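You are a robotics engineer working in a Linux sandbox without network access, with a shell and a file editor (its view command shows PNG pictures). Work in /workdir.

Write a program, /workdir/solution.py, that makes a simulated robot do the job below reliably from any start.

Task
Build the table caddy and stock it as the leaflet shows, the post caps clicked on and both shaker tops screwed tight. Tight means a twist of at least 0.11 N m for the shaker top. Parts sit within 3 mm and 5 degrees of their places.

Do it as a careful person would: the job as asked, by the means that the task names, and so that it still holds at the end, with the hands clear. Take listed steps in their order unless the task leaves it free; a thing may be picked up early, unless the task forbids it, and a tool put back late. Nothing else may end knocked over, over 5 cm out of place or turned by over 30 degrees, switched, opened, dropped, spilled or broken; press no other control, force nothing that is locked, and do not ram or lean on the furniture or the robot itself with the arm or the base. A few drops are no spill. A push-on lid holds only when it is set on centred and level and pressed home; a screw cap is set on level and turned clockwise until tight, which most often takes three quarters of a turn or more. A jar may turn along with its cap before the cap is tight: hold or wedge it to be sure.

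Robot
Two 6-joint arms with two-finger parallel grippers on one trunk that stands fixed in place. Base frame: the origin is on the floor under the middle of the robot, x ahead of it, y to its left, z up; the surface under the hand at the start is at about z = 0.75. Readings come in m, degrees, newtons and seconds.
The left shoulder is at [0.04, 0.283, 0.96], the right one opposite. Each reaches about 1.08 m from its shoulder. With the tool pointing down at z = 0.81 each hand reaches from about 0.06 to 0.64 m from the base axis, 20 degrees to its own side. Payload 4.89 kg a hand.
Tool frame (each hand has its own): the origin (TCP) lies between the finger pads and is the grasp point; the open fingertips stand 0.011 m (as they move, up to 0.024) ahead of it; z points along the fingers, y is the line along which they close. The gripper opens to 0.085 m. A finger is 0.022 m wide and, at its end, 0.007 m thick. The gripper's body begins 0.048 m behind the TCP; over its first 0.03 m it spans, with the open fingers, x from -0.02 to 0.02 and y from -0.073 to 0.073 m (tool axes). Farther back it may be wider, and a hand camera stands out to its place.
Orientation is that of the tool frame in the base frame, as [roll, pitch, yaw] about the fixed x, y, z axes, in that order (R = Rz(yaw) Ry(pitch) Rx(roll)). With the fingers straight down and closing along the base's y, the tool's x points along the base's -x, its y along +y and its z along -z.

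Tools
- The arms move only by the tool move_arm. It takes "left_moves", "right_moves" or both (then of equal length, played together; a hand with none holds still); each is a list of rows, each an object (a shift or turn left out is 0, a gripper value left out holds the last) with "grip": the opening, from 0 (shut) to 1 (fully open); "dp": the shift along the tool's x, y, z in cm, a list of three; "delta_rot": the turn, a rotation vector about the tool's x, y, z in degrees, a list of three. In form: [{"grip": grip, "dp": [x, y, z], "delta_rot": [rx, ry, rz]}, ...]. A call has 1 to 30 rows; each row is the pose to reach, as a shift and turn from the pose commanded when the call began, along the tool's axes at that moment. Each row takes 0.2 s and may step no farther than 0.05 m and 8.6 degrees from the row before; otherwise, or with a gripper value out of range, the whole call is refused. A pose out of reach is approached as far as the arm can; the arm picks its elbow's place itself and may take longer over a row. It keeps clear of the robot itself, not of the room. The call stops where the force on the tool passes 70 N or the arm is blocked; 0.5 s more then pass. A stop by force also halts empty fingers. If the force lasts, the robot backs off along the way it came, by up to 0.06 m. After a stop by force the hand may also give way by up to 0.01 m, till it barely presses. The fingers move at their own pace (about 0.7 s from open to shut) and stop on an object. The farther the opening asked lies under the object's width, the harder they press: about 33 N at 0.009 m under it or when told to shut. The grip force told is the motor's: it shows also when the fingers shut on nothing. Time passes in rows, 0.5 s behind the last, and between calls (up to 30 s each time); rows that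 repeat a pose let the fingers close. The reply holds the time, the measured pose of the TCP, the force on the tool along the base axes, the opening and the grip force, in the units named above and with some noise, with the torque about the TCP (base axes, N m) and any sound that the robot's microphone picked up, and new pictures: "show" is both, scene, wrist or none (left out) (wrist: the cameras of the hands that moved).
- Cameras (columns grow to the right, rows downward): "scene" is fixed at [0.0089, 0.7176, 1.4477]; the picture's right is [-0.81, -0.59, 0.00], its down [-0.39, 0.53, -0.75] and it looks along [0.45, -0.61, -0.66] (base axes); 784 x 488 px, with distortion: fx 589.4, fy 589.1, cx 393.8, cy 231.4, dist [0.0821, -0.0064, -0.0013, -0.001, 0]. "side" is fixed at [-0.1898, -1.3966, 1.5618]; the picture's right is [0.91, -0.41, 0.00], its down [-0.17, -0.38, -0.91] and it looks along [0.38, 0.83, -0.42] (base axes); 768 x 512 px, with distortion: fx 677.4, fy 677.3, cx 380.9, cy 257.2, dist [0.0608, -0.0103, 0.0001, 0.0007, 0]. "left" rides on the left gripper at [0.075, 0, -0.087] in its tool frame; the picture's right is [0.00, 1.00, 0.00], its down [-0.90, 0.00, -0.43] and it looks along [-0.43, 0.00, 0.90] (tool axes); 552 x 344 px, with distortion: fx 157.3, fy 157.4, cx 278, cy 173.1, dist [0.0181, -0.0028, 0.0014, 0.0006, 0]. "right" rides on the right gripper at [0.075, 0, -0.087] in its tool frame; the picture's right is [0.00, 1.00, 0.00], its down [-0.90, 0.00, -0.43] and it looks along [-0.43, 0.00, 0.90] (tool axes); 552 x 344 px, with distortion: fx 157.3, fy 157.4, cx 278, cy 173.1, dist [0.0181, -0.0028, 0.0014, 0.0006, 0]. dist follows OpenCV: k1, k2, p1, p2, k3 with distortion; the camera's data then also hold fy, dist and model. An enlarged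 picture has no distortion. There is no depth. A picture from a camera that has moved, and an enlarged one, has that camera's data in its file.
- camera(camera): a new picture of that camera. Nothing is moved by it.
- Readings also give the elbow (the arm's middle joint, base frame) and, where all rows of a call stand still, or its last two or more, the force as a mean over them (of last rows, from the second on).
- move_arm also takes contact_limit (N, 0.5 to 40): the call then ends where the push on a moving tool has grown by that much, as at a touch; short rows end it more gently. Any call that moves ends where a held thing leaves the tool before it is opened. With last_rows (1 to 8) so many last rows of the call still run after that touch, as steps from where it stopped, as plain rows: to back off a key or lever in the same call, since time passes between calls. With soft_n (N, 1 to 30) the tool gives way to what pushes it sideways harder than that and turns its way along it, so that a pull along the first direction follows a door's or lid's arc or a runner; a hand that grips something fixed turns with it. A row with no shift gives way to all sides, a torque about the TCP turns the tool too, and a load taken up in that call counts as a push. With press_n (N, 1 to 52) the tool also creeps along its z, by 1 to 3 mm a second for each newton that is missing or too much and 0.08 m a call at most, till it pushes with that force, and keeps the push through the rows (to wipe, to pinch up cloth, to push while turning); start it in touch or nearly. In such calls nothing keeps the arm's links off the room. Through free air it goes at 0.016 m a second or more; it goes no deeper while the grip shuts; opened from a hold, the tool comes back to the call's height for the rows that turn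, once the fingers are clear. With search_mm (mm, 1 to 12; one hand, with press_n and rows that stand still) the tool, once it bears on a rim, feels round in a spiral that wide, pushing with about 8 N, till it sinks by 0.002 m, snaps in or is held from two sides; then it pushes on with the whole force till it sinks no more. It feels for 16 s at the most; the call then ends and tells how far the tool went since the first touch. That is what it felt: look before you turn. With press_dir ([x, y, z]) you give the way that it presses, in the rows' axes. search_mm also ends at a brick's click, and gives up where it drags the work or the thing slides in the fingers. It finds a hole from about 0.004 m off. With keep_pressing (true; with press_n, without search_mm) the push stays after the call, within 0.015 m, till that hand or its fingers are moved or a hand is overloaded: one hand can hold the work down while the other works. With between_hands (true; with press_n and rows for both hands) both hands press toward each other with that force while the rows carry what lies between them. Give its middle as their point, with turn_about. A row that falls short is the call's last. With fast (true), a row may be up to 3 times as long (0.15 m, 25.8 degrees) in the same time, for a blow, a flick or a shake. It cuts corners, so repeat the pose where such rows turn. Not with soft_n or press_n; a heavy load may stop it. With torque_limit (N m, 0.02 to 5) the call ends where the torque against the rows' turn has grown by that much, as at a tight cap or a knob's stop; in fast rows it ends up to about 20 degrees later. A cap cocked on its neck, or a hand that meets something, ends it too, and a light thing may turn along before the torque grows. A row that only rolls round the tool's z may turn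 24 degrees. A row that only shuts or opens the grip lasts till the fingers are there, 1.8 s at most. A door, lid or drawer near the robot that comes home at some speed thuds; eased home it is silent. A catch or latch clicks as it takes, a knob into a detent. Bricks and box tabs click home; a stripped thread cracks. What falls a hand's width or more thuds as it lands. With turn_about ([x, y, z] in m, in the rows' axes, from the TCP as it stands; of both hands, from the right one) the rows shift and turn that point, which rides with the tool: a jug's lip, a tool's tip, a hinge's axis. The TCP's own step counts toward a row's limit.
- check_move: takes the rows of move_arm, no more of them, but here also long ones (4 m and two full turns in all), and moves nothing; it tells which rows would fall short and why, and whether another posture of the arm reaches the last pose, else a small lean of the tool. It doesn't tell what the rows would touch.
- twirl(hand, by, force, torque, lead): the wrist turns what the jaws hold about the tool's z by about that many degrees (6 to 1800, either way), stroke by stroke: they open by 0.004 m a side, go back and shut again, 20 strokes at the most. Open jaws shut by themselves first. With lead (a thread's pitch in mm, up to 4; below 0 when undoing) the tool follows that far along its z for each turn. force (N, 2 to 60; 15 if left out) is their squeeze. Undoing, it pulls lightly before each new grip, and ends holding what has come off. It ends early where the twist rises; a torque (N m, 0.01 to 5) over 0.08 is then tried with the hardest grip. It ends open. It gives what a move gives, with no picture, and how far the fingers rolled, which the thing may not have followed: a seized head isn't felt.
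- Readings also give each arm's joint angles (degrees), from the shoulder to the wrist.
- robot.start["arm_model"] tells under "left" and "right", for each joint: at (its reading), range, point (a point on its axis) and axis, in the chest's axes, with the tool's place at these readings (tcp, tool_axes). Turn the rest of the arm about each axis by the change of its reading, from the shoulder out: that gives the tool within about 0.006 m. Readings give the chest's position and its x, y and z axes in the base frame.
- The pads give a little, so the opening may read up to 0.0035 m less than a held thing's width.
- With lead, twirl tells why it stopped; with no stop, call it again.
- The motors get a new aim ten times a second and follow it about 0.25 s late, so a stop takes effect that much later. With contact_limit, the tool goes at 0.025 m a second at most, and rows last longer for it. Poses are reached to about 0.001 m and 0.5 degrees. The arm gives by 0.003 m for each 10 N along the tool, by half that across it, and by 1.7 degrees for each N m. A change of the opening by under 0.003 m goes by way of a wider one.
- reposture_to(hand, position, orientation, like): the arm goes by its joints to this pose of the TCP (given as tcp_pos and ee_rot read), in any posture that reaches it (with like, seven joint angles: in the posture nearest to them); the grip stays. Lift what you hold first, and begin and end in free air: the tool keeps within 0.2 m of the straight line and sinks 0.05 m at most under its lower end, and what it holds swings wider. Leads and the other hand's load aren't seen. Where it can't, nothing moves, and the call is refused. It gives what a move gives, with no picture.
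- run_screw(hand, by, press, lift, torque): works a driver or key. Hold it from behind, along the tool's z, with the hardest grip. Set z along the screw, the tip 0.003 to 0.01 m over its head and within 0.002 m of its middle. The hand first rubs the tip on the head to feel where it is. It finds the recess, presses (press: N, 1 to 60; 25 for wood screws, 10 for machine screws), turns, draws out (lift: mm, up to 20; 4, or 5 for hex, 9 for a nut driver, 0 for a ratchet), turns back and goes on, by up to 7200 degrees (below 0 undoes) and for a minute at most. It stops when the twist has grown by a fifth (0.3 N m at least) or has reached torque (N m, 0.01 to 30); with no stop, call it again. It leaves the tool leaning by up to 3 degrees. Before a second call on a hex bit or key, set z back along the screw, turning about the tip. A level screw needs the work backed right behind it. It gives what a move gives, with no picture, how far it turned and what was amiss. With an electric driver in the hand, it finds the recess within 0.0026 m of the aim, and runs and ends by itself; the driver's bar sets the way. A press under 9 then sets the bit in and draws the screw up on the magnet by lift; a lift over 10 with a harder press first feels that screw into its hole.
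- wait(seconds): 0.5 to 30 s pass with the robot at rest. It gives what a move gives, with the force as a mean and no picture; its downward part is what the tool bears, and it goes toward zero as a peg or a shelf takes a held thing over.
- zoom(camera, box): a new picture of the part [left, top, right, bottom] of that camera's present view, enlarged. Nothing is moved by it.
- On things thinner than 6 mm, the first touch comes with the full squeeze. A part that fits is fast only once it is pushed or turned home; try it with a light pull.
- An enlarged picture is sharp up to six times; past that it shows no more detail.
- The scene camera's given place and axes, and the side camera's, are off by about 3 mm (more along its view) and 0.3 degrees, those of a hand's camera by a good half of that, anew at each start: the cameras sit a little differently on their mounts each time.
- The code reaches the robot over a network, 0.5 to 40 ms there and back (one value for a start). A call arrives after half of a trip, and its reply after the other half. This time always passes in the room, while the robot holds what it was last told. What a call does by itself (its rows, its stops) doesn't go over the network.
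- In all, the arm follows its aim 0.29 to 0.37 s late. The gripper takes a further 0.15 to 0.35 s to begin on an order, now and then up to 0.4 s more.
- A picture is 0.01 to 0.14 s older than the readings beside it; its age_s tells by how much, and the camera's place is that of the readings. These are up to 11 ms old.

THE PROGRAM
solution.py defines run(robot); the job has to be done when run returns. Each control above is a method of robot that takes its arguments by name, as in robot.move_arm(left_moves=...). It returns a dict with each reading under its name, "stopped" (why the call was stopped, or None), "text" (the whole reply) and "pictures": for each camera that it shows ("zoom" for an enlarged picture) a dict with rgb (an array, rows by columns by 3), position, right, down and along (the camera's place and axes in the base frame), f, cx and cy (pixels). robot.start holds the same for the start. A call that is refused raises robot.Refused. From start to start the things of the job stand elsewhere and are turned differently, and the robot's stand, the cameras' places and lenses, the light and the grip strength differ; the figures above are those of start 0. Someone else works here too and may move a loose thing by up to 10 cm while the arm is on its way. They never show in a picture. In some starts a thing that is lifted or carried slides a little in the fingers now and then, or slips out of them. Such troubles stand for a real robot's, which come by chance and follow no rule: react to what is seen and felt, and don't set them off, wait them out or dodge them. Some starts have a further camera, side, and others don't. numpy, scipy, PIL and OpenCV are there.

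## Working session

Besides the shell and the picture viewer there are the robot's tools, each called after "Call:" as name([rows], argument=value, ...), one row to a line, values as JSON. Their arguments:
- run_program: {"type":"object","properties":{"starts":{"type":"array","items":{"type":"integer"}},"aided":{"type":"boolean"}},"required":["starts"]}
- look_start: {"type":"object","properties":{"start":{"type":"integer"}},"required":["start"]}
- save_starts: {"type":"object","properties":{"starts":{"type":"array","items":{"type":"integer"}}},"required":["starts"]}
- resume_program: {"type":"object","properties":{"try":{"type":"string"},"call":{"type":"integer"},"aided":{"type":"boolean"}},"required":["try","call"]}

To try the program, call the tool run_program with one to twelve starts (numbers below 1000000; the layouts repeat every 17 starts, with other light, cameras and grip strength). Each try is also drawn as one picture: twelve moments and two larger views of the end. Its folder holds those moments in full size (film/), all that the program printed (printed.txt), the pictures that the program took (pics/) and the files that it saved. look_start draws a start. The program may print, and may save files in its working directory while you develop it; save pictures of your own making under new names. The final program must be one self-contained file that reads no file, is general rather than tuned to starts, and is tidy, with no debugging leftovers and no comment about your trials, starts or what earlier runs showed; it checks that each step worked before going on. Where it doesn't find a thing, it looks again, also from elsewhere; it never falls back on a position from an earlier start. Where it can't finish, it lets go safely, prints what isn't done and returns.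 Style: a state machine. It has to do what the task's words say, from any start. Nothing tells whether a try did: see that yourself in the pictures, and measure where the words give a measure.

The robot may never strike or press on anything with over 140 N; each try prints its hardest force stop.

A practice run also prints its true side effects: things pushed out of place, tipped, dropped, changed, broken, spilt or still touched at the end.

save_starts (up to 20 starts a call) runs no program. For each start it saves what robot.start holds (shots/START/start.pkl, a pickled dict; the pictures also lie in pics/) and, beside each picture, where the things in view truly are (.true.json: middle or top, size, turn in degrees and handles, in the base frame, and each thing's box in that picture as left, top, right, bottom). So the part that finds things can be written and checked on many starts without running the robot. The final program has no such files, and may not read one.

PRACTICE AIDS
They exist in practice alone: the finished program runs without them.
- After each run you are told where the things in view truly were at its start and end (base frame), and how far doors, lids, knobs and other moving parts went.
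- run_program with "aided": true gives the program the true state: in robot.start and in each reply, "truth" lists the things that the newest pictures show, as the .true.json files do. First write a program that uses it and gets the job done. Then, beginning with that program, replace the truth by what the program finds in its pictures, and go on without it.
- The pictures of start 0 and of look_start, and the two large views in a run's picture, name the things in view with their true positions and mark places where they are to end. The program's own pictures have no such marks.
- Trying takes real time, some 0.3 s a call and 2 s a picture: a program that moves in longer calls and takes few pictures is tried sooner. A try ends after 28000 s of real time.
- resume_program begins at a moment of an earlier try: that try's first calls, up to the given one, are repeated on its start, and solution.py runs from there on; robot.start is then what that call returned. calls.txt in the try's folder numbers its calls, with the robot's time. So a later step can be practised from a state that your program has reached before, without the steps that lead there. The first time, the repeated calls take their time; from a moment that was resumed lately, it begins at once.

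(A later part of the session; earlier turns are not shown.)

```bash
cd /workdir && cat dev/src/50_arm.py dev/src/60_world.py dev/src/65_moves.py
```

```text
# ---------------------------------------------------------------------- arms

OPEN = 0.085
LIMB = 0.065


def fingertip(width):
    """How far the fingertips stand ahead of the TCP at this opening."""
    return np.sqrt(0.0575 ** 2 - (0.037 - (0.0854 - width) / 2) ** 2) - 0.033


@functools.cache
def finger_shape(opening):
    """The two fingers at an opening in whole millimetres."""
    shape, inner, tip = Shape(), opening / 2, fingertip(opening * MM) / MM
    for side in (-1, 1):
        for half, thick, near, far in [(11, 7.5, 0, 5), (11, 10.5, 5, 7.5), (11, 13.5, 7.5, 37), (14, 18, 37, 40.5), (15.5, 34, 40.5, 58)]:
            shape.block((-half, side * inner, tip - near), (half, side * (inner + thick), tip - far))
        shape.block((-19.5, side * (inner - 3), tip - 44), (19.5, side * (inner + 14), -50))
        shape.block((-11.5, side * inner, tip - 58), (11.5, side * min(inner + 44, 73), -55))
    return shape.finish()


def palm_shape():
    """The gripper's body, with the camera and its bracket."""
    shape = Shape(8)
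    for low, high in [((-20, -50, -48), (20, 50, -100)), ((-11.5, -73, -55), (11.5, 73, -95)), ((-57, -17, -85), (-31, 17, -125)),
                      ((62, -15, -85), (98, 15, -118)), ((30, -10, -100), (80, 10, -150))]:
        shape.block(low, high)
    shape.cylinder(39, -230, -88)
    return shape.finish()


PALM = palm_shape()


def hand(width):
    """The hand at an opening, as (shape, pose in the tool frame) pairs."""
    return [(finger_shape(int(round(width / MM))), np.eye(4)), (PALM, np.eye(4))]


class Arm:
    """One arm: its kinematics, and moves along paths given in the base frame."""

    LIMITS = np.array([(-120, 120), (-38, 100), (18, 156), (-50, 255), (28, 152), (-170, 170)])

    def __init__(self, link, name):
        self.link, self.name, self.side = link, name, 1 if name == "left" else -1
        model = link.readings["arm_model"][name]
        points, axis = np.array(model["point"]) + link.readings["chest position"], np.array(model["axis"][1])
        self.shoulder = points[0]
        self.upper, self.fore = (norm(np.cross(points[b] - points[a], axis)) for a, b in ((1, 3), (3, 4)))
        self.offset = (points[5] - points[0]) @ axis
        self.knuckle = norm((points[6] - points[5])[:2])
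        self.tool = points[5, 2] - link.readings[name + "_tcp_pos"][2]
        self.aim, self.doubt = self.tcp, 1.0
        self.rest = moved(DOWN, (0.42, 0.3 * self.side, 1.1))
        self.parking = moved(DOWN, (0.38, 0.55 * self.side, 1.1))
        self.camera = Camera()
        self.load = None

    def reading(self, what):
        return np.array(self.link.readings[f"{self.name}_{what}"], float)

    @property
    def tcp(self):
        return pose(Rotation.from_euler("xyz", self.reading("ee_rot"), degrees=True).as_matrix(), self.reading("tcp_pos"))

    @property
    def width(self):
        return float(self.reading("gripper_width"))

    @property
    def force(self):
        return self.reading("contact_force")

    @property
    def moment(self):
        return self.reading("moment")

    @property
    def parked(self):
        return norm((self.aim - self.parking)[:3, 3]) < 0.02

    def posture(self, T):
        """Joint angles (degrees) for tool poses, and the bends of the arm from shoulder to wrist."""
        z = T[..., :3, 2]
        wrist = T[..., :3, 3] - self.tool * z
        out = wrist - self.shoulder
        swivel = np.arctan2(out[..., 1], out[..., 0]) - np.arcsin(np.clip(self.offset / norm(out[..., :2]), -1, 1))
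        ahead = np.stack([np.cos(swivel), np.sin(swivel), 0 * swivel], -1)
        across = np.cross(Z, ahead)
        link = unit(np.cross(z, across))
        r, h = np.sum((out - self.knuckle * link) * ahead, -1), (out - self.knuckle * link)[..., 2]
        bend = np.arccos(np.clip((r * r + h * h - self.upper ** 2 - self.fore ** 2) / (2 * self.upper * self.fore), -1, 1))
        lean = np.arctan2(r, h) - np.arctan2(self.fore * np.sin(bend), self.upper + self.fore * np.cos(bend))
        pitch = lean + bend + np.arctan2(link[..., 2], np.sum(link * ahead, -1))
        splay = math.pi / 2 + self.side * np.arcsin(np.clip(np.sum(z * across, -1), -1, 1))
        back = -T[..., :3, 0]
        roll = self.side * np.arctan2(-np.sum(np.cross(link, back) * z, -1), np.sum(link * back, -1))
        elbow = self.shoulder + self.upper * (np.sin(lean)[..., None] * ahead + np.cos(lean)[..., None] * Z)
        inner = wrist - self.knuckle * link
        aside = self.offset * across
        chain = np.stack([self.shoulder + aside, elbow + aside, elbow, inner - aside, inner, wrist], -2)
        return np.degrees(np.stack([-self.side * swivel, lean, bend, pitch, splay, roll], -1)), chain

    def slack(self, T):
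        """Degrees to the nearest joint limit; below 0 where a pose is out of reach or near the trunk."""
        joints, chain = self.posture(T)
        slack = np.minimum(joints - self.LIMITS[:, 0], self.LIMITS[:, 1] - joints).min(-1)
        wrist = chain[..., 4:, :]
        return np.where(np.all(wrist[..., 0] > np.where(wrist[..., 2] < 1.1, 0.165, 0.11), -1), slack, -1)

    def limbs(self, T):
        """The centres of spheres of radius LIMB that cover the arm from shoulder to wrist."""
        chain, marks = self.posture(T)[1], np.r_[np.linspace(0, 1, 7), 1.5, np.linspace(2, 3, 7), 3.5, 4, 4.5, 5]
        first = np.minimum(marks.astype(int), 4)
        return chain[..., first, :] + (marks - first)[:, None] * (chain[..., first + 1, :] - chain[..., first, :])

    def body(self, width=None):
        """The hand and what it holds, as (shape, pose in the tool frame) pairs."""
        return hand(self.width if width is None else width) + ([(self.load.kind.shape, self.load.held)] if self.load else [])

    def arc(self, A, B):
        """Poses along the straight line from A to B, turning the way that the wrist allows."""
        ends = self.posture(np.stack([A, B]))[0][:, 5]
        tip = swing(A[:3, 2], B[:3, 2])
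        count = 1 + int(max(norm(B[:3, 3] - A[:3, 3]) / 0.015, abs(ends[1] - ends[0]) / 4, norm(tip) / 0.05))
        share = np.arange(1, count + 1)[:, None] / count
        path = pose(rotation(share * tip) @ A[:3, :3], A[:3, 3] + share * (B[:3, 3] - A[:3, 3]))
        roll = ends[0] + share[:, 0] * (ends[1] - ends[0])
        return path @ spin(Z, self.side * (self.posture(path)[0][:, 5] - roll))

    def _rows(self, path, step):
        """The poses of a path, respaced to rows of at most step metres and 8 degrees."""
        path = np.concatenate([[self.aim], path])
        cost = np.maximum(norm(np.diff(path[:, :3, 3], axis=0)) / step, angle_between(path[:-1], path[1:]) / 8)
        marks = np.concatenate([[0], np.cumsum(cost + 1e-9)])
        places = np.interp(np.linspace(0, marks[-1], 1 + math.ceil(marks[-1]))[1:], marks, np.arange(len(path)))
        starts = np.minimum(places.astype(int), len(path) - 2)
        return [blend(path[k], path[k + 1], place - k) for k, place in zip(starts, places)]

    def row(self, T):
        local = inv(self.aim) @ T
        return {"dp": list(local[:3, 3] * 100), "delta_rot": list(np.degrees(turn_between(np.eye(4), local)))}

    def play(self, poses, width=None, **options):
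        """One row for each pose.  Tells whether the move ran to its end."""
        while poses:
            count = max(1, np.argmax(np.append(angle_between(self.aim, np.array(poses[:30])) > 170, True)))
            part, poses, before = poses[:count], poses[count:], self.aim
            rows = [self.row(T) for T in part]
            if width is not None:
                rows[0]["grip"] = float(np.clip(width / OPEN, 0, 1))
            reply = self.link.call("move_arm", **{self.name + "_moves": rows}, **options)
            self.aim = part[-1]
            pressing = "press_n" in options
            short = not pressing and (norm((self.tcp - self.aim)[:3, 3]) > 0.012 or angle_between(self.tcp, self.aim) > 4)
            if reply["stopped"] or pressing or short:
                self.aim, self.doubt = self.tcp, 2.0
            elif norm(self.force) < 4:
                self._track(norm((self.aim - before)[:3, 3]) + MM * angle_between(self.aim, before))
            if self.load:
                self.load.pose = self.tcp @ self.load.held
                if self.width < self.load.grasp.width - 4 * MM:
                    raise Trouble(f"the {self.drop().kind.name} slipped out of the fingers")
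            if reply["stopped"] or short:
                return False
        return True

    def _track(self, distance):
        """Rows count from the commanded pose, which no reading gives: keep it as a running mean of where the tool arrives."""
        if distance > 0.3 * MM:
            self.doubt += 0.02 + (distance / 0.15) ** 2 + 4 * (norm((self.tcp - self.aim)[:3, 3]) > 1.8 * MM)
            self.doubt /= self.doubt + 1
            self.aim = blend(self.aim, self.tcp, self.doubt)

    def follow(self, *legs, width=None, step=0.045, rest=1, **options):
        """Move along the legs (poses, or stacks of poses), with a short pause between them."""
        poses, start = [], self.aim
        for leg in legs:
            poses += poses[-1:] + self._rows(np.reshape(leg, (-1, 4, 4)), step)
            self.aim = poses[-1]
        self.aim = start
        return self.play(poses + poses[-1:] * rest, width, **options)

    def ease(self, goal, limit, step=0.004):
        """Move straight to a pose, stopping at a touch.  Gives the distance that is left."""
        self.follow(goal, step=step, rest=0, contact_limit=limit)
        return norm((self.tcp - goal)[:3, 3])

    def hold(self, T):
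        """Stand still at a pose, long enough for a steady reading of force and moment."""
        self.play([T] * 3)

    def grip(self, width):
        self.play([self.aim], width)
        return self.width

    def drop(self):
        """Note that the hand no longer holds its load."""
        part, self.load = self.load, None
        part.sure = False
        return part


class Link:
    """The calls to the robot, with the newest readings and what was heard."""

    def __init__(self, robot):
        self.robot, self.readings, self.heard = robot, dict(robot.start), []

    def call(self, name, **arguments):
        reply = getattr(self.robot, name)(**arguments)
        self.readings.update(reply)
        self.heard += [line for line in reply["text"].splitlines() if line.startswith("heard")]
        return reply



# ------------------------------------------------------- the model of the table

class Part:
    """A thing on the table: where it is believed to be, whether that is sure, how it is held, and on which seat it sits."""

    def __init__(self, kind, T):
        self.kind, self.pose, self.sure, self.grasp, self.seat, self.failures = kind, T, False, None, None, 0

    @property
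    def loose(self):
        return self.seat is None and self.kind not in FLAT

    @property
    def held(self):
        return inv(self.grasp.tool)

    @property
    def middle(self):
        return at(self.pose, self.kind.shape.middle)

    @property
    def hull(self):
        return apply(self.pose, self.kind.shape.hull)

    def gap(self, other, limit):
        return self.kind.shape.gap(other.kind.shape, (inv(self.pose) @ other.pose)[None], limit)[0]


def footprint(points, margin):
    """The cells of GRID that lie under the points' convex hull, grown by a margin (or shrunk, if that is negative)."""
    mask = np.zeros(GRID.shape[:2], np.uint8)
    cv2.fillConvexPoly(mask, cv2.convexHull(np.column_stack(cells(points)[::-1]).astype(np.int32)), 1)
    outside, inside = (cv2.distanceTransform(image, cv2.DIST_L2, 5) * CELL for image in (1 - mask, mask))
    return outside - inside <= margin


class World:
    """The parts, the clutter around them and the two arms; it tells how much room a move has."""

    LAYERS = 84

    def __init__(self, arms):
        self.arms, self.parts, self.heights, self.clutter = arms, [], np.zeros(GRID.shape[:2]), None
        self.note_relief()

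    def other(self, arm):
        return self.arms[arm is self.arms[0]]

    def shapes(self, *ignore):
        return [(part.kind.shape, part.pose) for part in self.parts if part not in ignore]

    def note_relief(self, heights=np.nan):
        """Whatever rises from the table is clutter, unless a known part accounts for it."""
        self.heights = np.where(np.isnan(heights), self.heights, heights)
        clutter = self.heights.copy()
        for part in self.parts:
            if part.kind is not MAT:
                own = footprint(part.hull, 0.02) & (self.heights < part.hull[:, 2].max() - TABLE + 0.03)
                clutter[own] = 0
                self.heights[own & part.sure] = 0
        clutter = ndimage.grey_opening(np.where(clutter > 0.018, clutter, 0), 3)
        if not np.array_equal(clutter, self.clutter):
            leaflet = np.maximum.accumulate((clutter > 0.15) & (GRID[..., 0] > 0.62))
            filled = np.arange(self.LAYERS) * CELL < np.maximum(clutter, 0.25 * leaflet)[..., None]
            filled[0, 0, 0] = True
            self.clutter, self.room = clutter, (ndimage.distance_transform_edt(~filled) * CELL - CELL / 2).astype(np.float32)

    def free_spots(self, part):
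        """Level places with room all round for the part, those that suit both arms first."""
        radius, levels = norm(part.kind.shape.high[:2]), np.zeros(GRID.shape[:2])
        table = np.vstack([thing.hull for thing in self.parts if thing.kind in FLAT])
        free = footprint(table, -radius - 0.01) & (self.room[..., 0] > radius + 0.03)
        for thing in self.parts:
            if thing.kind is MAT:
                inside = footprint(thing.hull, -radius - 0.004)
                free &= inside | ~footprint(thing.hull, radius + 0.008)
                levels[inside] = MAT.shape.high[2]
            elif thing is not part:
                free &= ~footprint(thing.hull, radius + 0.02)
        spots = (GRID + levels[..., None] * Z)[::5, ::5][free[::5, ::5]]
        return spots[np.argsort(norm(spots - (0.44, 0, TABLE)))]

    def room_at(self, points):
        """The distance of points from the table and the clutter."""
        above = points[..., 2] - TABLE
        layer = np.clip(np.round(above / CELL).astype(int), 0, self.LAYERS - 1)
        return np.minimum(above, self.room[(*cells(points), layer)] + np.maximum(above - self.LAYERS * CELL, 0))

    def gap(self, body, poses, ignore=(), limit=0.03):
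        """For each tool pose, the least gap between the body and the things on the table, up to a limit."""
        gaps = np.full(len(poses), limit)
        for shape, offset in body:
            placed = poses @ offset
            gaps = np.minimum(gaps, self.room_at(apply(placed, np.vstack([shape.probes[::5], shape.hull]))).min(-1))
            for obstacle, T in self.shapes(*ignore):
                gaps = np.minimum(gaps, obstacle.gap(shape, inv(T) @ placed, limit))
        return gaps

    def elbow_room(self, arm, body, poses, other_pose=None, limit=0.04):
        """For each tool pose, the least gap to the other arm, and from this arm's limbs to the clutter."""
        other = self.other(arm)
        there = other.aim if other_pose is None else other_pose
        mine, theirs = arm.limbs(poses), other.limbs(there)
        gaps = np.minimum(norm(mine[:, :, None] - theirs).min((1, 2)) - 2 * LIMB, self.room_at(mine).min(1) - LIMB)
        for shape, offset in body:
            gaps = np.minimum(gaps, shape.nearest(apply(inv(poses @ offset), theirs), LIMB + limit) - LIMB)
        for obstacle, T in other.body():
            gaps = np.minimum(gaps, obstacle.nearest((mine - (there @ T)[:3, 3]) @ (there @ T)[:3, :3], LIMB + limit) - LIMB)
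            for shape, offset in body:
                gaps = np.minimum(gaps, obstacle.gap(shape, inv(there @ T) @ poses @ offset, limit))
        return gaps

    def route(self, arm, goal, width=None):
        """Legs that take the arm to the goal: up, across clear of everything, and down.  None if there is no way."""
        start, body, loads = arm.aim, arm.body(max(arm.width, width or 0)), [a.load for a in self.arms]
        ends = np.minimum(self.gap(body, np.stack([start, goal]), loads), self.elbow_room(arm, body, np.stack([start, goal])))
        if ends[1] < 3 * MM:
            return None
        for margin, detour in itertools.product((0.028, 0.012), (False, True)):
            for height in [0, *np.arange(0.88, 1.2, 0.04)]:
                up, over = (moved(T, Z * max(height - T[2, 3], 0)) for T in (start, goal))
                vias = [pose(arm.rest[:3, :3], [*arm.rest[:2, 3], max(up[2, 3], over[2, 3])])] * detour
                across = [arm.arc(A, B) for A, B in itertools.pairwise([up, *vias, over])]
                legs = [(arm.arc(start, up), min(ends[0], margin) - 2 * MM), (np.concatenate(across), margin),
                        (arm.arc(over, goal), min(ends[1], margin) - 2 * MM)]
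                if (all(arm.slack(leg).min() > min(0, arm.slack(start)) - 0.01 for leg, _ in legs)
                        and all(self.gap(body, leg, loads).min() > least for leg, least in legs)
                        and all(self.elbow_room(arm, body, leg).min() > least for leg, least in legs)):
                    return [legs[0][0]] * int(up[2, 3] > start[2, 3]) + across + [legs[2][0]] * int(over[2, 3] > goal[2, 3])
        return None


# ------------------------------------------------------------ moving and looking

def bearings(elevations, every=30):
    """Unit vectors all round, at the given elevations (degrees)."""
    return np.array([at(spin(Z, azimuth) @ spin(Y, -elevation), X) for elevation in elevations for azimuth in range(0, 360, every)])


OVERHEAD, ASLANT = bearings((78, 64)), bearings((55, 42), 15)


class Body:
    """The robot's two arms and cameras, moved with regard to the model of the table."""

    def __init__(self, robot):
        self.link = Link(robot)
        self.arms = self.left, self.right = Arm(self.link, "left"), Arm(self.link, "right")
        self.world = World(self.arms)

    def handiest(self, point):
        """The two arms, first the one on the side of the point."""
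        return self.arms if point[1] > 0.03 else self.arms[::-1]

    def travel(self, arm, goal, width=None, rest=1):
        """Take the arm to a pose through free air; the other arm makes way if it must."""
        legs, other = self.world.route(arm, goal, width), self.world.other(arm)
        if legs is None and not other.load:
            self.park(other)
            legs = self.world.route(arm, goal, width)
        if legs is None:
            raise Trouble(f"the {arm.name} arm found no way")
        if not arm.follow(*legs, width=width, rest=rest):
            raise Trouble(f"the {arm.name} arm was stopped on its way")

    def park(self, arm):
        if not arm.parked:
            legs = self.world.route(arm, arm.parking)
            if legs is None or not arm.follow(*legs, rest=0):
                raise Trouble(f"the {arm.name} arm cannot get out of the way")

    def zoom(self, arm, box):
        picture = self.link.call("zoom", camera=arm.name, box=[float(edge) for edge in box])["pictures"]["zoom"]
        other = self.world.other(arm)
        screens = [(hand(arm.width)[0][0], arm.tcp), *((shape, other.tcp @ T) for shape, T in hand(other.width))]
        return View(picture, arm.camera, arm.tcp, screens)

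    def peek(self, arm, point, radius):
        """An enlarged picture of a ball about a point, from where the hand is."""
        local = at(inv(arm.tcp @ CAMERA), point)
        ray = local[:2] / local[2]
        half = FRAME / 2 / np.clip(FRAME[1] / 2 * local[2] / (FOCAL * radius * math.hypot(1, ray[1])), 1, 6)
        centre = np.clip(FOCAL * ray * (1 + 0.018 * ray @ ray) + FRAME / 2 + (2, 1), half, FRAME - half)
        return self.zoom(arm, [*(centre - half), *(centre + half)])

    def stations(self, arm, point, radius, directions, distances, leans=(0, 25)):
        """Reachable tool poses from which the camera has the ball about a point in the free part of its picture."""
        directions, distances = np.asarray(directions), np.asarray(distances, float)
        eyes = (point + distances[:, None, None] * directions).reshape(-1, 1, 1, 3)
        tips = unit(np.cross(-Z, point - eyes)) * np.radians(leans)[:, None, None]
        R = rotation(tips.reshape(-1, 3)).reshape(len(eyes), -1, 1, 3, 3) @ (spin(Z, np.arange(0, 360, 15)) @ DOWN)[:, :3, :3]
        sight = ((point - eyes)[..., None, :] @ R)[..., 0, :]
        ahead, aside = (np.degrees(np.arctan2(sight[..., k], sight[..., 2])) for k in (0, 1))
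        spread = np.degrees(np.arctan(radius / sight[..., 2]))
        poses = pose(R, eyes - R @ CAMERA[:3, 3])[(np.abs(ahead + 3) < np.maximum(24 - spread, 6)) & (np.abs(aside) < 60 - spread)]
        return poses[arm.slack(poses) > 4]

    def effort(self, arm, poses):
        """About how many rows it takes to get to each pose."""
        roll = np.abs(arm.posture(poses)[0][..., 5] - arm.posture(arm.aim)[0][5])
        lean = np.degrees(norm(swing(arm.aim[:3, 2], poses[..., :3, 2])))
        return np.maximum(norm(poses[..., :3, 3] - arm.aim[:3, 3]) / 0.045, (roll + lean) / 8) + 40 / np.clip(arm.slack(poses), 2, 20)

    def has_room(self, arm, T, margin=0.029):
        """Whether the arm can stand at a pose.  The other arm makes way if it is free, and needs room to go down if not."""
        other, body = self.world.other(arm), arm.body()
        theirs = [other.aim, moved(other.aim, -0.1 * Z)] if other.load else [other.parking]
        return (self.world.gap(body, T[None], [a.load for a in self.arms])[0] > margin
                and all(self.world.elbow_room(arm, body, T[None], there)[0] > margin for there in theirs))

    def in_sight(self, eye, points, ignore=()):
        """The share of the points that nothing hides from the eye."""
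        rays = points[:, None] + np.linspace(0.12, 1, 25)[:, None] * (eye - points)[:, None]
        hidden = self.world.room_at(rays).min(1) < 0
        for shape, T in self.world.shapes(*ignore):
            if norm(at(T, shape.middle) - rays).min() < shape.reach + 0.01:
                hidden |= shape.hides(at(inv(T), eye), apply(inv(T), points))
        for arm in self.arms:
            if norm(at(arm.aim, CAMERA[:3, 3]) - eye) > 0.01 and arm.load:
                for shape, T in hand(arm.width):
                    hidden |= shape.hides(at(inv(arm.aim @ T), eye), apply(inv(arm.aim @ T), points))
        return 1 - hidden.mean()

    def go_to_see(self, points, radius, directions, distances, ignore=()):
        """Bring a free hand's camera to the handiest place from which the points are in plain sight.  Gives its arm, if any."""
        middle, found = (points.min(0) + points.max(0)) / 2, []
        for arm in self.handiest(middle):
            if arm.load or max((entry[0] for entry in found), default=0) > 0.7:
                continue
            poses, tried = self.stations(arm, middle, radius, directions, distances), []
            for T in poses[np.argsort(self.effort(arm, poses) + 0.1 * (180 - tilt(poses)))][:400]:
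                eye = at(T, CAMERA[:3, 3])
                if all(norm(eye - other) > MM for other in tried) and self.has_room(arm, T):
                    tried.append(eye)
                    found.append((self.in_sight(eye, points, ignore), arm, T))
                    if found[-1][0] > 0.9 or len(tried) > 20:
                        break
        for _, arm, T in sorted(found, key=lambda entry: -entry[0])[:4]:
            try:
                self.travel(arm, T, rest=2)
                return arm
            except Trouble:
                pass
        return None

    def posts(self, arm, base):
        """Close pictures of those posts of the base that the camera has in its field."""
        points = apply(base.pose, np.array([(a * POST[0], b * POST[1], 60) for a, b in CORNERS]) * MM)
        local = apply(inv(arm.tcp @ CAMERA), points)
        inside = np.all(np.abs(local[:, :2]) * FOCAL < local[:, 2:] * (FRAME / 2 - 10), 1)
        return [self.peek(arm, point, 0.03) for point in points[inside]]

    def calibrate(self, base):
        """Find how both cameras sit on their mounts, and the base's exact place, from widely differing views of its posts."""
        views = []
        for arm in self.arms[::-1]:
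            poses = self.stations(arm, at(base.pose, 0.07 * Z), 0.03, bearings((60,)), (0.23, 0.27), (0, 30))
            poses = poses[arm.slack(poses) > 8]
            looks = np.hstack([5 * at(poses, CAMERA[:3, 3]), poses[:, :3, 0], poses[:, :3, 2]])
            novelty, taken = 9 - 0.01 * self.effort(arm, poses), 0
            while taken < 4 and novelty.max() > 0:
                k = novelty.argmax()
                novelty[k] = 0
                if self.has_room(arm, poses[k]):
                    self.travel(arm, poses[k], rest=2)
                    views += self.posts(arm, base)
                    novelty, taken = np.minimum(novelty, norm(looks - looks[k])), taken + 1
        return fit(BASE.shape, base.pose, views, freedom((3, 3, 0.3), (0.01, 0.01, 2)), self.world.shapes(base),
                   (20, 14, 10, 6, 4, 3, 3), [arm.camera for arm in self.arms])
```

```bash
cd /workdir && cat dev/src/67_finder.py dev/src/70_grasp.py dev/src/75_hands.py
```

```text
# ------------------------------------------------------ keeping track of the parts

KIT = {CARTON: 1, WAD: 1, CHILLI: 1, PICKS: 1, SALT: 1, PEPPER: 1, TOP: 2, CAP: 4}
SWEEPS = (0.53, 0.4, 0.66)


class Finder(Body):
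    """Finding the parts, and measuring how they lie: on the table, in the hand and in the caddy."""

    def __init__(self, robot):
        super().__init__(robot)
        self.base = Part(BASE, spin(Z, -90))
        self.parts = self.world.parts
        self.parts.append(self.base)

    def loose(self, *kinds):
        return [part for part in self.parts if part.loose and part.kind in kinds]

    def screens(self, part):
        """What may hide a part: all others but those that are merely suspected."""
        return self.world.shapes(part, *(other for other in self.loose(*KIT) if not other.sure))

    def sweep(self, x, y=None):
        """Look down from a row of places across the whole table, or about y.  Gives the pictures and the relief."""
        rows = [(arm, 0.04 + arm.side * np.arange(-0.04, 0.61, 0.08)) for arm in self.arms]
        if y is not None:
            rows = [(self.handiest((x, y))[0], y + np.arange(-0.2, 0.21, 0.08))]
        sweeps = []
        for arm, ys in rows:
            self.park(self.world.other(arm))
            R = (spin(Z, 90 * arm.side) @ DOWN)[:3, :3]
            poses = pose(R, np.outer(ys, Y) + (x, 0, 1.24) - R @ CAMERA[:3, 3])
            sweeps.append([])
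            for T in poses[arm.slack(poses) > 2]:
                self.travel(arm, T, rest=2)
                sweeps[-1].append(self.zoom(arm, (140, 0, 416, 172)))
            if y is None:
                arm.camera.cast = np.median(np.vstack([view.hues[::4, 150:400:4, :2] for view in sweeps[-1]]), (0, 1))
        heights = relief(sweeps)
        self.world.note_relief(heights)
        return sum(sweeps, []), heights

    def move_caddy(self, T):
        """Take the base to be at a new pose, with all that sits on it."""
        change = T @ inv(self.base.pose)
        for part in self.parts:
            if part is self.base or part.seat is not None:
                part.pose = change @ part.pose

    def find_base(self):
        """Sweep the table till the base is found.  Gives the last sweep."""
        before = self.base.pose
        for x in SWEEPS:
            views, heights = self.sweep(x)
            for _, T in detect(BASE, views, heights, [], 2):
                self.move_caddy(min(T, T @ spin(Z, 180), key=lambda S: angle_between(S, before)))
                self.world.note_relief()
                result = self.calibrate(self.base)
                if result.support > 0.35:
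                    self.move_caddy(result.pose)
                    self.base.sure = True
                    return views, heights
        raise Trouble("the base is not to be seen")

    def take_stock(self, views, heights):
        """Put on the model what a sweep shows of the rack, the mat and the loose parts."""
        for _, T in detect(FULL_RACK, views, heights, [], 3)[:1]:
            T = fit(FULL_RACK.shape, T, facing(views, T[:3, 3], 6), freedom((4, 4, 0.3), (0.01, 0.01, 2)), (), (6, 4, 3, 2)).pose
            self.parts += [Part(EMPTY_RACK, T), *(Part(kind, T @ seat(x, y, 8)) for kind, x, y in RACK)]
        self.parts += [Part(MAT, T) for _, T in detect(MAT, views, heights, [], 1)]
        for kind, count in KIT.items():
            taken = [(part.kind.shape, part.pose) for part in self.parts if part.loose]
            self.parts += [Part(kind, T) for _, T in detect(kind, views, heights, taken, count + 4)[:count]]
        self.world.note_relief()

    def study(self, part):
        """Look closely at a loose part from two sides.  If it is not there, it is struck from the model."""
        kind, views = part.kind, []
        radius = max(0.05, kind.shape.reach * (0.75 if kind in BOARDS else 1) + 0.012)
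        points = apply(part.pose, kind.inside[:8]) * (1, 1, 0) + part.hull[:, 2].max() * Z
        for side in (1, -1):
            if kind in BOARDS and tilt(part.pose) < 45:
                directions = [way for way in bearings((62,), 15) if side * way @ part.pose[:3, 1] > 0.35]
            else:
                directions = [way for way in OVERHEAD if all(way @ unit(view.eye - part.middle) < 0.92 for view in views)]
            arm = self.go_to_see(points, radius, directions, (0.26, 0.33), [part])
            views += [self.peek(arm, part.middle, radius)] if arm else []
        if views:
            result = identify(kind, part.pose, views, self.screens(part))
            part.pose = result.pose
            rivals = [other for other in self.parts if other is not part and other.kind not in FLAT and other.gap(part, MM) < -5 * MM]
            part.sure = (result.support > 0.42 and result.count > 30 and not any(other.sure for other in rivals)
                         and (kind in BOARDS or colouring(kind, part.pose, views) > 0.25))
        for phantom in rivals if part.sure else [part]:
            self.parts.remove(phantom)
        self.world.note_relief()
        return part.sure

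    def seek(self, kind, near=None):
        """Sweep the table, first near a point, till a further part of the kind is found and confirmed."""
        rows, misses = [(x, None) for x in SWEEPS], []
        if near is not None:
            rows.insert(0, (np.clip(near[0], *SWEEPS[1:]), np.clip(near[1], -0.4, 0.4)))
        for row in rows:
            views, heights = self.sweep(*row)
            taken = [(part.kind.shape, part.pose) for part in self.parts if part.kind not in FLAT and (part.sure or part.kind is kind)]
            suspects = [Part(kind, T) for _, T in detect(kind, views, heights, taken, 9)]
            for part in [part for part in suspects if all(norm(part.middle - miss) > 0.015 for miss in misses)][:3]:
                misses.append(part.middle)
                self.parts.append(part)
                if self.study(part):
                    return part
        raise Trouble(f"a {kind.name} is not to be found")

    def confirm(self, part):
        """The part, measured afresh if there is any doubt; or another of its kind, if it has gone."""
        if part.sure or self.study(part):
            return part
        found = self.seek(part.kind, part.middle)
        found.failures = part.failures
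        return found

    def still_there(self, arm, part, point):
        """Whether a last look, from where the hand is, shows the part's edges near a point where they are expected."""
        view = self.peek(arm, point, 0.05)
        result = fit(part.kind.shape, part.pose, [view], freedom((2, 2, 0.1), (0.1, 0.1, 2)), self.screens(part), (10, 6, 4, 3))
        return result.count < 12 or (result.support > 0.3 and norm(at(result.pose @ inv(part.pose), point) - point) < 2.5 * MM)

    def caddy_views(self, arm):
        return [self.peek(arm, at(self.base.pose, (x, 0, 0.055)), 0.095) for x in (-0.065, 0.065)]

    def refit_base(self, views):
        result = fit(BASE.shape, self.base.pose, views, freedom((2, 2, 0.05), (0.01, 0.01, 1)), self.screens(self.base), (12, 8, 5, 3, 3))
        if result.support < 0.25:
            self.base.sure = False
            raise Trouble("the base is not where it was")
        self.move_caddy(result.pose)

    def refit_load(self, arm, watcher=None):
        """Measure how the load sits in the fingers, by the hand's own camera and by that of a watching arm."""
        part = arm.load
        shape, lookers = part.kind.shape, [looker for looker in (arm, watcher) if looker]
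        views = [self.peek(looker, part.middle, shape.reach + 0.012) for looker in lookers]
        free = freedom((3, 0.3, 3), (0.2, 3, 0.2), arm.tcp)
        starts = [part.pose, breed(part.kind, part.pose[None], views, 2 * free, resting=False)[1]]
        result = best_fit(shape, starts, views, free, self.screens(part), (14, 8, 5, 3))
        if result.support > 0.3:
            part.pose, part.grasp = result.pose, part.grasp._replace(tool=inv(result.pose) @ arm.tcp)

    def watch(self, part, also=np.zeros((0, 3))):
        """Bring the free hand's camera to where it sees a face of the held part, and some further points.  Gives its arm, if any."""
        points = np.vstack([apply(part.pose, part.kind.inside[:8]), also])
        directions = ASLANT[np.abs(ASLANT @ part.pose[:3, 1]) > 0.35]
        return self.go_to_see(points, 0.09, directions, (0.32, 0.42), [part, self.base])

    def view_caddy(self):
        """Pictures of the caddy from both sides of its handle; the base's pose is brought up to date."""
        views, all_round = [], np.vstack([bearings((66,), 15), bearings((55,), 15)])
        for side in (1, -1):
            points = apply(self.base.pose, [(x, side * 0.03, 0.09) for x in (-0.1, -0.075, 0.075, 0.1)])
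            directions = all_round[side * all_round @ self.base.pose[:3, 1] > 0.25]
            arm = self.go_to_see(points, 0.09, directions, (0.3, 0.38), [part for part in self.parts if not part.loose])
            views += self.caddy_views(arm) if arm else []
        self.refit_base(views)
        return views

    def examine(self, part, views):
        """Measure a part in the caddy.  Tells whether it is there at all."""
        nominal = self.base.pose @ part.seat
        starts = [nominal]
        if part.kind in POTS:
            starts += [nominal @ spin(Z, turn) for turn in (-30, -12, 12, 30)]
        elif part.kind is DIVIDER:
            starts += [nominal @ spin(Z, turn) for turn in (-7, 7)]
        if part.kind in (*POTS, *PACKS):
            starts += [nominal @ shift(x * MM, y * MM) for x, y in ((4, 0), (-4, 0), (0, 4), (0, -4))]
        result = best_fit(part.kind.shape, starts, views, freedom((2, 2, 1), (0.05, 0.05, 3), nominal), self.screens(part), (7, 5, 3, 2))
        if result.count > 20:
            part.pose = result.pose
        return result.count <= 20 or result.support > 0.3


# --------------------------------------------------------------------- grasps

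Grasp = collections.namedtuple("Grasp", "tool width poise")
Plan = collections.namedtuple("Plan", "cost arm grasp tool opening")


def pinch(point, width, bite, lean=0, poise=np.eye(4)):
    """A grasp from above that closes along a part's y, its fingertips reaching past a point by bite (all in mm).

    The hand leans towards the part's x by so many degrees.  Poise is the part's pose, relative to
    its seat, at which it is let go."""
    tool = shift(*np.array(point) * MM) @ spin(Y, lean) @ DOWN @ shift(z=bite * MM - fingertip(width * MM))
    return Grasp(tool, width * MM, poise)


def both_ways(grasps):
    return [grasp._replace(tool=grasp.tool @ spin(Z, turn)) for grasp in grasps for turn in (0, 180)]


def corner_pinch(kind, tip, rise, depth, lean=13):
    """The handle leaves the fingers only an upper corner of a pack, which is tipped outwards to offer more of it."""
    length, width, height = (kind.shape.high - kind.shape.low) / MM
    poise = shift(x=0.5 * MM, z=rise * MM) @ turned(np.eye(4), np.radians(tip) * Y, length / 2 * MM * X)
    grasp = pinch((49.3, 0, height + rise - depth), width, 0, lean)
    return Grasp(inv(poise) @ grasp.tool @ shift(x=-0.011), grasp.width, poise)


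POT_PINCHES = both_ways([pinch((x, 0, SHOULDER), 40.8, 7.3, lean) for x, lean in ((0, 0), (3, 0), (4, 10))])
SETTING_GRASPS = {
    LONG: both_ways([pinch((x, 0, 55), 5, 24) for x in (0, 74, 84)]),
    END: both_ways([pinch((x, 0, 55), 5, 24) for x in (0, 25)]),
    HANDLE: [pinch((0, 0, 150), 5, 44)],
    DIVIDER: both_ways([pinch((x, 0, 55), 5, bite, lean) for x, bite, lean in ((25, 22, 20), (28, 13, 0))]),
    CAP: [pinch((0, 0, 14.5), 24, bite, lean) for bite, lean in ((11, 0), (8, 0), (7, 20), (7, -20))],
    TOP: [pinch((0, 0, 16.3), 35, 10)],
    WAD: both_ways([corner_pinch(WAD, 2.5, 1.5, 20), corner_pinch(WAD, 2.8, 6, 20)]),
    CARTON: both_ways([corner_pinch(CARTON, 4.2, 13.5, 10), corner_pinch(CARTON, 4.5, 17, 11)]),
    **dict.fromkeys(POTS, POT_PINCHES)}


def turns(kind):
    """The turns about its upright axis that leave a part as it was."""
    return spin(Z, np.arange(0, 360, 15 if kind in LIDS else 90 if kind in POTS else 180))


@functools.cache
def any_grasps(kind):
    """Grasps from all sides, across each extent of a part that the fingers can span."""
    centre, half, _ = kind.shape.solids[0]
    grasps = []
    for closing, first in ((Y, -Z), (Z, Y)):
        width = 2 * half @ closing
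        if width < 0.07:
            shifts = [0] if half[0] < 0.04 else [0, 0.028 - half[0], half[0] - 0.028]
            for way, x, bite in itertools.product(at(spin(closing, np.arange(0, 360, 22.5)), first), shifts, (4, 7, 11, 24)):
                point = centre + x * X
                depth = np.min((half + np.sign(way) * (point - centre)) / np.maximum(np.abs(way), 1e-6))
                if bite * MM < depth + 0.012 and (bite > 10 or depth < 0.012):
                    grasps.append(Grasp(frame(closing, way, point + way * (bite * MM - depth - fingertip(width))), width, np.eye(4)))
    return both_ways(grasps)


# ------------------------------------------------------------ taking and setting

MEETINGS = pose(Rotation.random(4000, 0).as_matrix(), RANDOM.uniform((0.36, -0.15, 1.02), (0.52, 0.15, 1.14), (4000, 3)))


def hands_gap(poses, giving, taking):
    """For each pose of a taking hand in the frame of a giving one, their least gap as one comes and the other goes."""
    gaps = np.full(len(poses), 0.006)
    for back in np.arange(0, 0.07, 0.015):
        for mine, theirs, between in [(giving, taking + 0.014 * (back > 0), poses @ shift(z=-back)), (giving + 0.01, taking, shift(z=back) @ poses)]:
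            for (first, _), (second, _) in itertools.product(hand(mine), hand(theirs)):
                gaps = np.minimum(gaps, first.gap(second, between, 0.006))
    return gaps


class Hands(Finder):
    """Taking hold of parts and setting them down."""

    def sweep_gap(self, body, tools, way, lengths, ignore=()):
        """For each tool pose, the least gap on a straight way that starts there."""
        poses = np.stack([moved(tools, way * length) for length in lengths], 1)
        return self.world.gap(body, poses.reshape(-1, 4, 4), ignore, 0.006).reshape(len(tools), -1).min(1)

    def stand_off(self, body, T, way, margin, ignore=(), least=0.0):
        """The first pose on a straight way from T where the body has the margin all round."""
        poses = moved(T, way * np.arange(least, 0.24, 0.006)[:, None])
        return poses[np.argmax(np.append(self.world.gap(body, poses[:-1], ignore, margin) >= margin, True))]

    def takings(self, arm, part, grasp):
        """The ways, as plans, in which the arm can take the part with this grasp."""
        tools = part.pose @ turns(part.kind) @ grasp.tool
        tools = tools[np.min([arm.slack(T) for T in (tools, tools @ shift(z=-0.08), moved(tools, 0.08 * Z))], 0) > 2]
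        if len(tools):
            tools = tools[self.sweep_gap(hand(grasp.width), tools, Z, (0, 0.02, 0.045), [part]) > 0.8 * MM]
        if len(tools):
            other = self.world.other(arm).parking
            tools = tools[np.min([self.world.elbow_room(arm, hand(OPEN), T, other) for T in (tools, tools @ shift(z=-0.08))], 0) > 0.02]
        plans = []
        for play in (0.014, 0.007):
            if len(tools) and not plans:
                gaps = self.sweep_gap(hand(grasp.width + play), tools, -tools[:, :3, 2], np.arange(0, 0.1, 0.012))
                costs = 0.05 * self.effort(arm, tools) + 0.006 / np.maximum(gaps, MM)
                plans = [Plan(cost, arm, grasp, tool, grasp.width + play) for cost, tool, gap in zip(costs, tools, gaps) if gap > 1.5 * MM]
        return plans

    def settings(self, arm, part, grasp, seat):
        """The tool poses, and their costs, with which the arm can set the part on its seat with this grasp."""
        tools = seat @ turns(part.kind) @ grasp.poise @ grasp.tool
        tools = tools[np.minimum(arm.slack(tools), arm.slack(moved(tools, 0.12 * Z))) > 2]
        if not len(tools):
            return tools, np.zeros(0)
        gaps = self.sweep_gap(hand(grasp.width + 0.004), tools, Z, np.arange(0, 0.1, 0.016), [part])
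        costs = 0.006 / np.maximum(gaps, MM) + 6 / np.minimum(arm.slack(tools), 20)
        return tools[gaps > 0.6 * MM], costs[gaps > 0.6 * MM]

    def setting(self, arm, seat):
        """The tool pose with which the arm sets its load, as it sits in the fingers, on a seat; None if there is none."""
        for rise in (0, 2 * MM, 4 * MM):
            tools, costs = self.settings(arm, arm.load, arm.load.grasp, moved(seat, rise * Z))
            if len(tools):
                return moved(tools[np.argmin(costs + 0.1 * self.effort(arm, tools))], -rise * Z)
        return None

    def plan(self, part, seat):
        """The best way to take a part so that it can be set on its seat; None if there is none."""
        plans = []
        for (rank, grasp), (order, arm) in itertools.product(enumerate(SETTING_GRASPS[part.kind]), enumerate(self.handiest(part.middle))):
            handicap = 1.5 * (rank // 2) + 2 * order
            if not plans or handicap + 2.3 < min(plan.cost for plan in plans):
                costs = self.settings(arm, part, grasp, seat)[1]
                plans += [plan._replace(cost=plan.cost + costs.min() + handicap) for plan in self.takings(arm, part, grasp)] if len(costs) else []
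        return min(plans, key=lambda plan: plan.cost, default=None)

    def detour(self, part, seat=None):
        """A way to take a part so as to stand it on a free spot, or else to hand it over on its way to a seat."""
        plans = [plan for grasp in any_grasps(part.kind) if (part.pose @ turns(part.kind) @ grasp.tool)[:, 2, 2].min() < -0.6
                 for arm in self.arms for plan in self.takings(arm, part, grasp) if tilt(plan.tool) > 125]
        plans.sort(key=lambda plan: plan.cost + 0.05 * (180 - tilt(plan.tool)) + 100 * norm(plan.tool[:3, 3] - part.middle))
        plans = list({(plan.arm, id(plan.grasp)): plan for plan in plans[::-1]}.values())
        plans.sort(key=lambda plan: plan.cost + 0.05 * (180 - tilt(plan.tool)) + 100 * norm(plan.tool[:3, 3] - part.middle))
        for plan in plans[:30]:
            if self.resting(plan.arm, part, plan.grasp) is not None:
                return plan
        return next((plan for plan in plans[:30] if seat is not None and self.meeting(plan.arm, part, plan.grasp, seat)), None)

    def resting(self, arm, part, grasp):
        """A tool pose that stands the part upright on a free spot; None if there is none."""
        if part.kind not in BOARDS and tilt(grasp.tool) > 120:
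            for spot in self.world.free_spots(part)[:40:3]:
                tools = shift(*spot) @ spin(Z, np.arange(0, 360, 30)) @ grasp.tool
                tools = tools[np.minimum(arm.slack(tools), arm.slack(moved(tools, 0.08 * Z))) > 8]
                for tool in tools[np.argsort(self.effort(arm, tools))]:
                    if (self.sweep_gap(hand(grasp.width + 0.008), tool[None], Z, (0, 0.03, 0.06), [part])[0] > 1.5 * MM
                            and self.world.elbow_room(arm, hand(OPEN), tool[None], self.world.other(arm).parking)[0] > 0.02):
                        return tool
        return None

    def meeting(self, giver, part, grasp, seat):
        """For a handover: the giver's tool pose, and the taker's plan with its tool pose in the part's frame; None if there is none."""
        taker, back = self.world.other(giver), shift(z=-0.08)
        poses = MEETINGS @ shift(*-part.kind.shape.middle)
        poses = poses[(tilt(poses) < (30 if part.kind in POTS else 180))
                      & (np.minimum(giver.slack(poses @ grasp.tool), giver.slack(poses @ grasp.tool @ back)) > 10)]
        for onward in SETTING_GRASPS[part.kind]:
            if not len(self.settings(taker, part, onward, seat)[0]) and self.resting(taker, part, onward) is None:
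                continue
            tools = (part.kind.flips[:, None] @ turns(part.kind) @ onward.tool).reshape(-1, 4, 4)
            gaps = hands_gap(inv(grasp.tool) @ tools, grasp.width, onward.width)
            for tool in tools[np.argsort(-gaps)][:min(6, np.sum(gaps > 2 * MM))]:
                slack = np.minimum(taker.slack(poses @ tool), taker.slack(poses @ tool @ back))
                usable = poses[slack > 10]
                for T in usable[np.argsort(self.effort(giver, usable @ grasp.tool) + self.effort(taker, usable @ tool))][:12]:
                    if (self.world.gap(hand(OPEN), T @ np.stack([grasp.tool, tool, tool @ back]), [part]).min() > 0.029
                            and self.world.elbow_room(giver, hand(OPEN), (T @ grasp.tool)[None], taker.parking)[0] > 0.029
                            and self.world.elbow_room(taker, hand(onward.width), (T @ tool @ back)[None], T @ grasp.tool)[0] > 0.029):
                        return T @ grasp.tool, Plan(0, taker, onward, tool, onward.width + 0.014)
        return None

    def seize(self, plan, part):
        """Bring the open hand over the part, make sure that it is still there, and close the fingers on it."""
        arm, tool, name = plan.arm, plan.tool, part.kind.name
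        self.travel(arm, self.stand_off(hand(plan.opening), tool, -tool[:3, 2], 0.014, least=0.07), plan.opening, rest=2)
        if not self.still_there(arm, part, at(tool, 0.012 * Z)):
            raise Trouble(f"the {name} is not where it was")
        if arm.ease(tool, 4) > 2.5 * MM:
            raise Trouble(f"the hand met something on its way to the {name}")
        arm.follow(tool, rest=0)
        if not -4 * MM < arm.grip(0) - plan.grasp.width < 2.5 * MM:
            raise Trouble(f"the fingers did not close on the {name}")
        middle = at(inv(plan.grasp.tool), part.kind.shape.middle)
        offset = (at(inv(arm.tcp) @ tool, middle) - middle) * (1, 0, 1)
        arm.load, part.grasp = part, plan.grasp._replace(tool=plan.grasp.tool @ shift(*-offset))
        part.pose = arm.tcp @ part.held

    def withdraw(self, arm):
        """Draw the hand out till it has room all round: upwards, or back along its fingers if that is freer."""
        body, ways = arm.body(), [Z] if arm.load else [Z, -arm.aim[:3, 2]]
        way = max(ways, key=lambda way: self.sweep_gap(body, arm.aim[None], way, np.arange(0.006, 0.08, 0.012), [arm.load])[0])
        arm.follow(self.stand_off(body, arm.aim, way, 0.015, [arm.load]), step=0.012)

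    def hover(self, arm, tool):
        """Bring the load straight above where the tool pose would set it."""
        self.travel(arm, self.stand_off(arm.body(), tool, Z, 0.024, [arm.load]), rest=2)

    def lower(self, arm, tool, limit=3):
        """Lower the load till it stands."""
        if arm.ease(moved(tool, -2.5 * MM * Z), limit) > 7 * MM:
            raise Trouble(f"the {arm.load.kind.name} does not go down to its place")

    def release(self, arm):
        part, arm.load = arm.load, None
        arm.grip(arm.width + 0.005)
        return part

    def put_down(self, arm, tool):
        self.hover(arm, tool)
        self.lower(arm, tool)
        part = self.release(arm)
        self.withdraw(arm)
        part.sure = False

    def hand_over(self, giver, tool, plan):
        part = giver.load
        self.travel(giver, tool, rest=2)
        labelled = part.pose
        self.refit_load(giver, self.watch(part))
        now = min(part.pose @ part.kind.flips, key=lambda T: angle_between(T, labelled))
        self.seize(plan._replace(tool=now @ plan.tool), part)
        giver.load = None
        giver.grip(giver.width + 0.01)
        giver.follow(giver.aim @ shift(z=-0.08), step=0.012)
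        self.park(giver)
```

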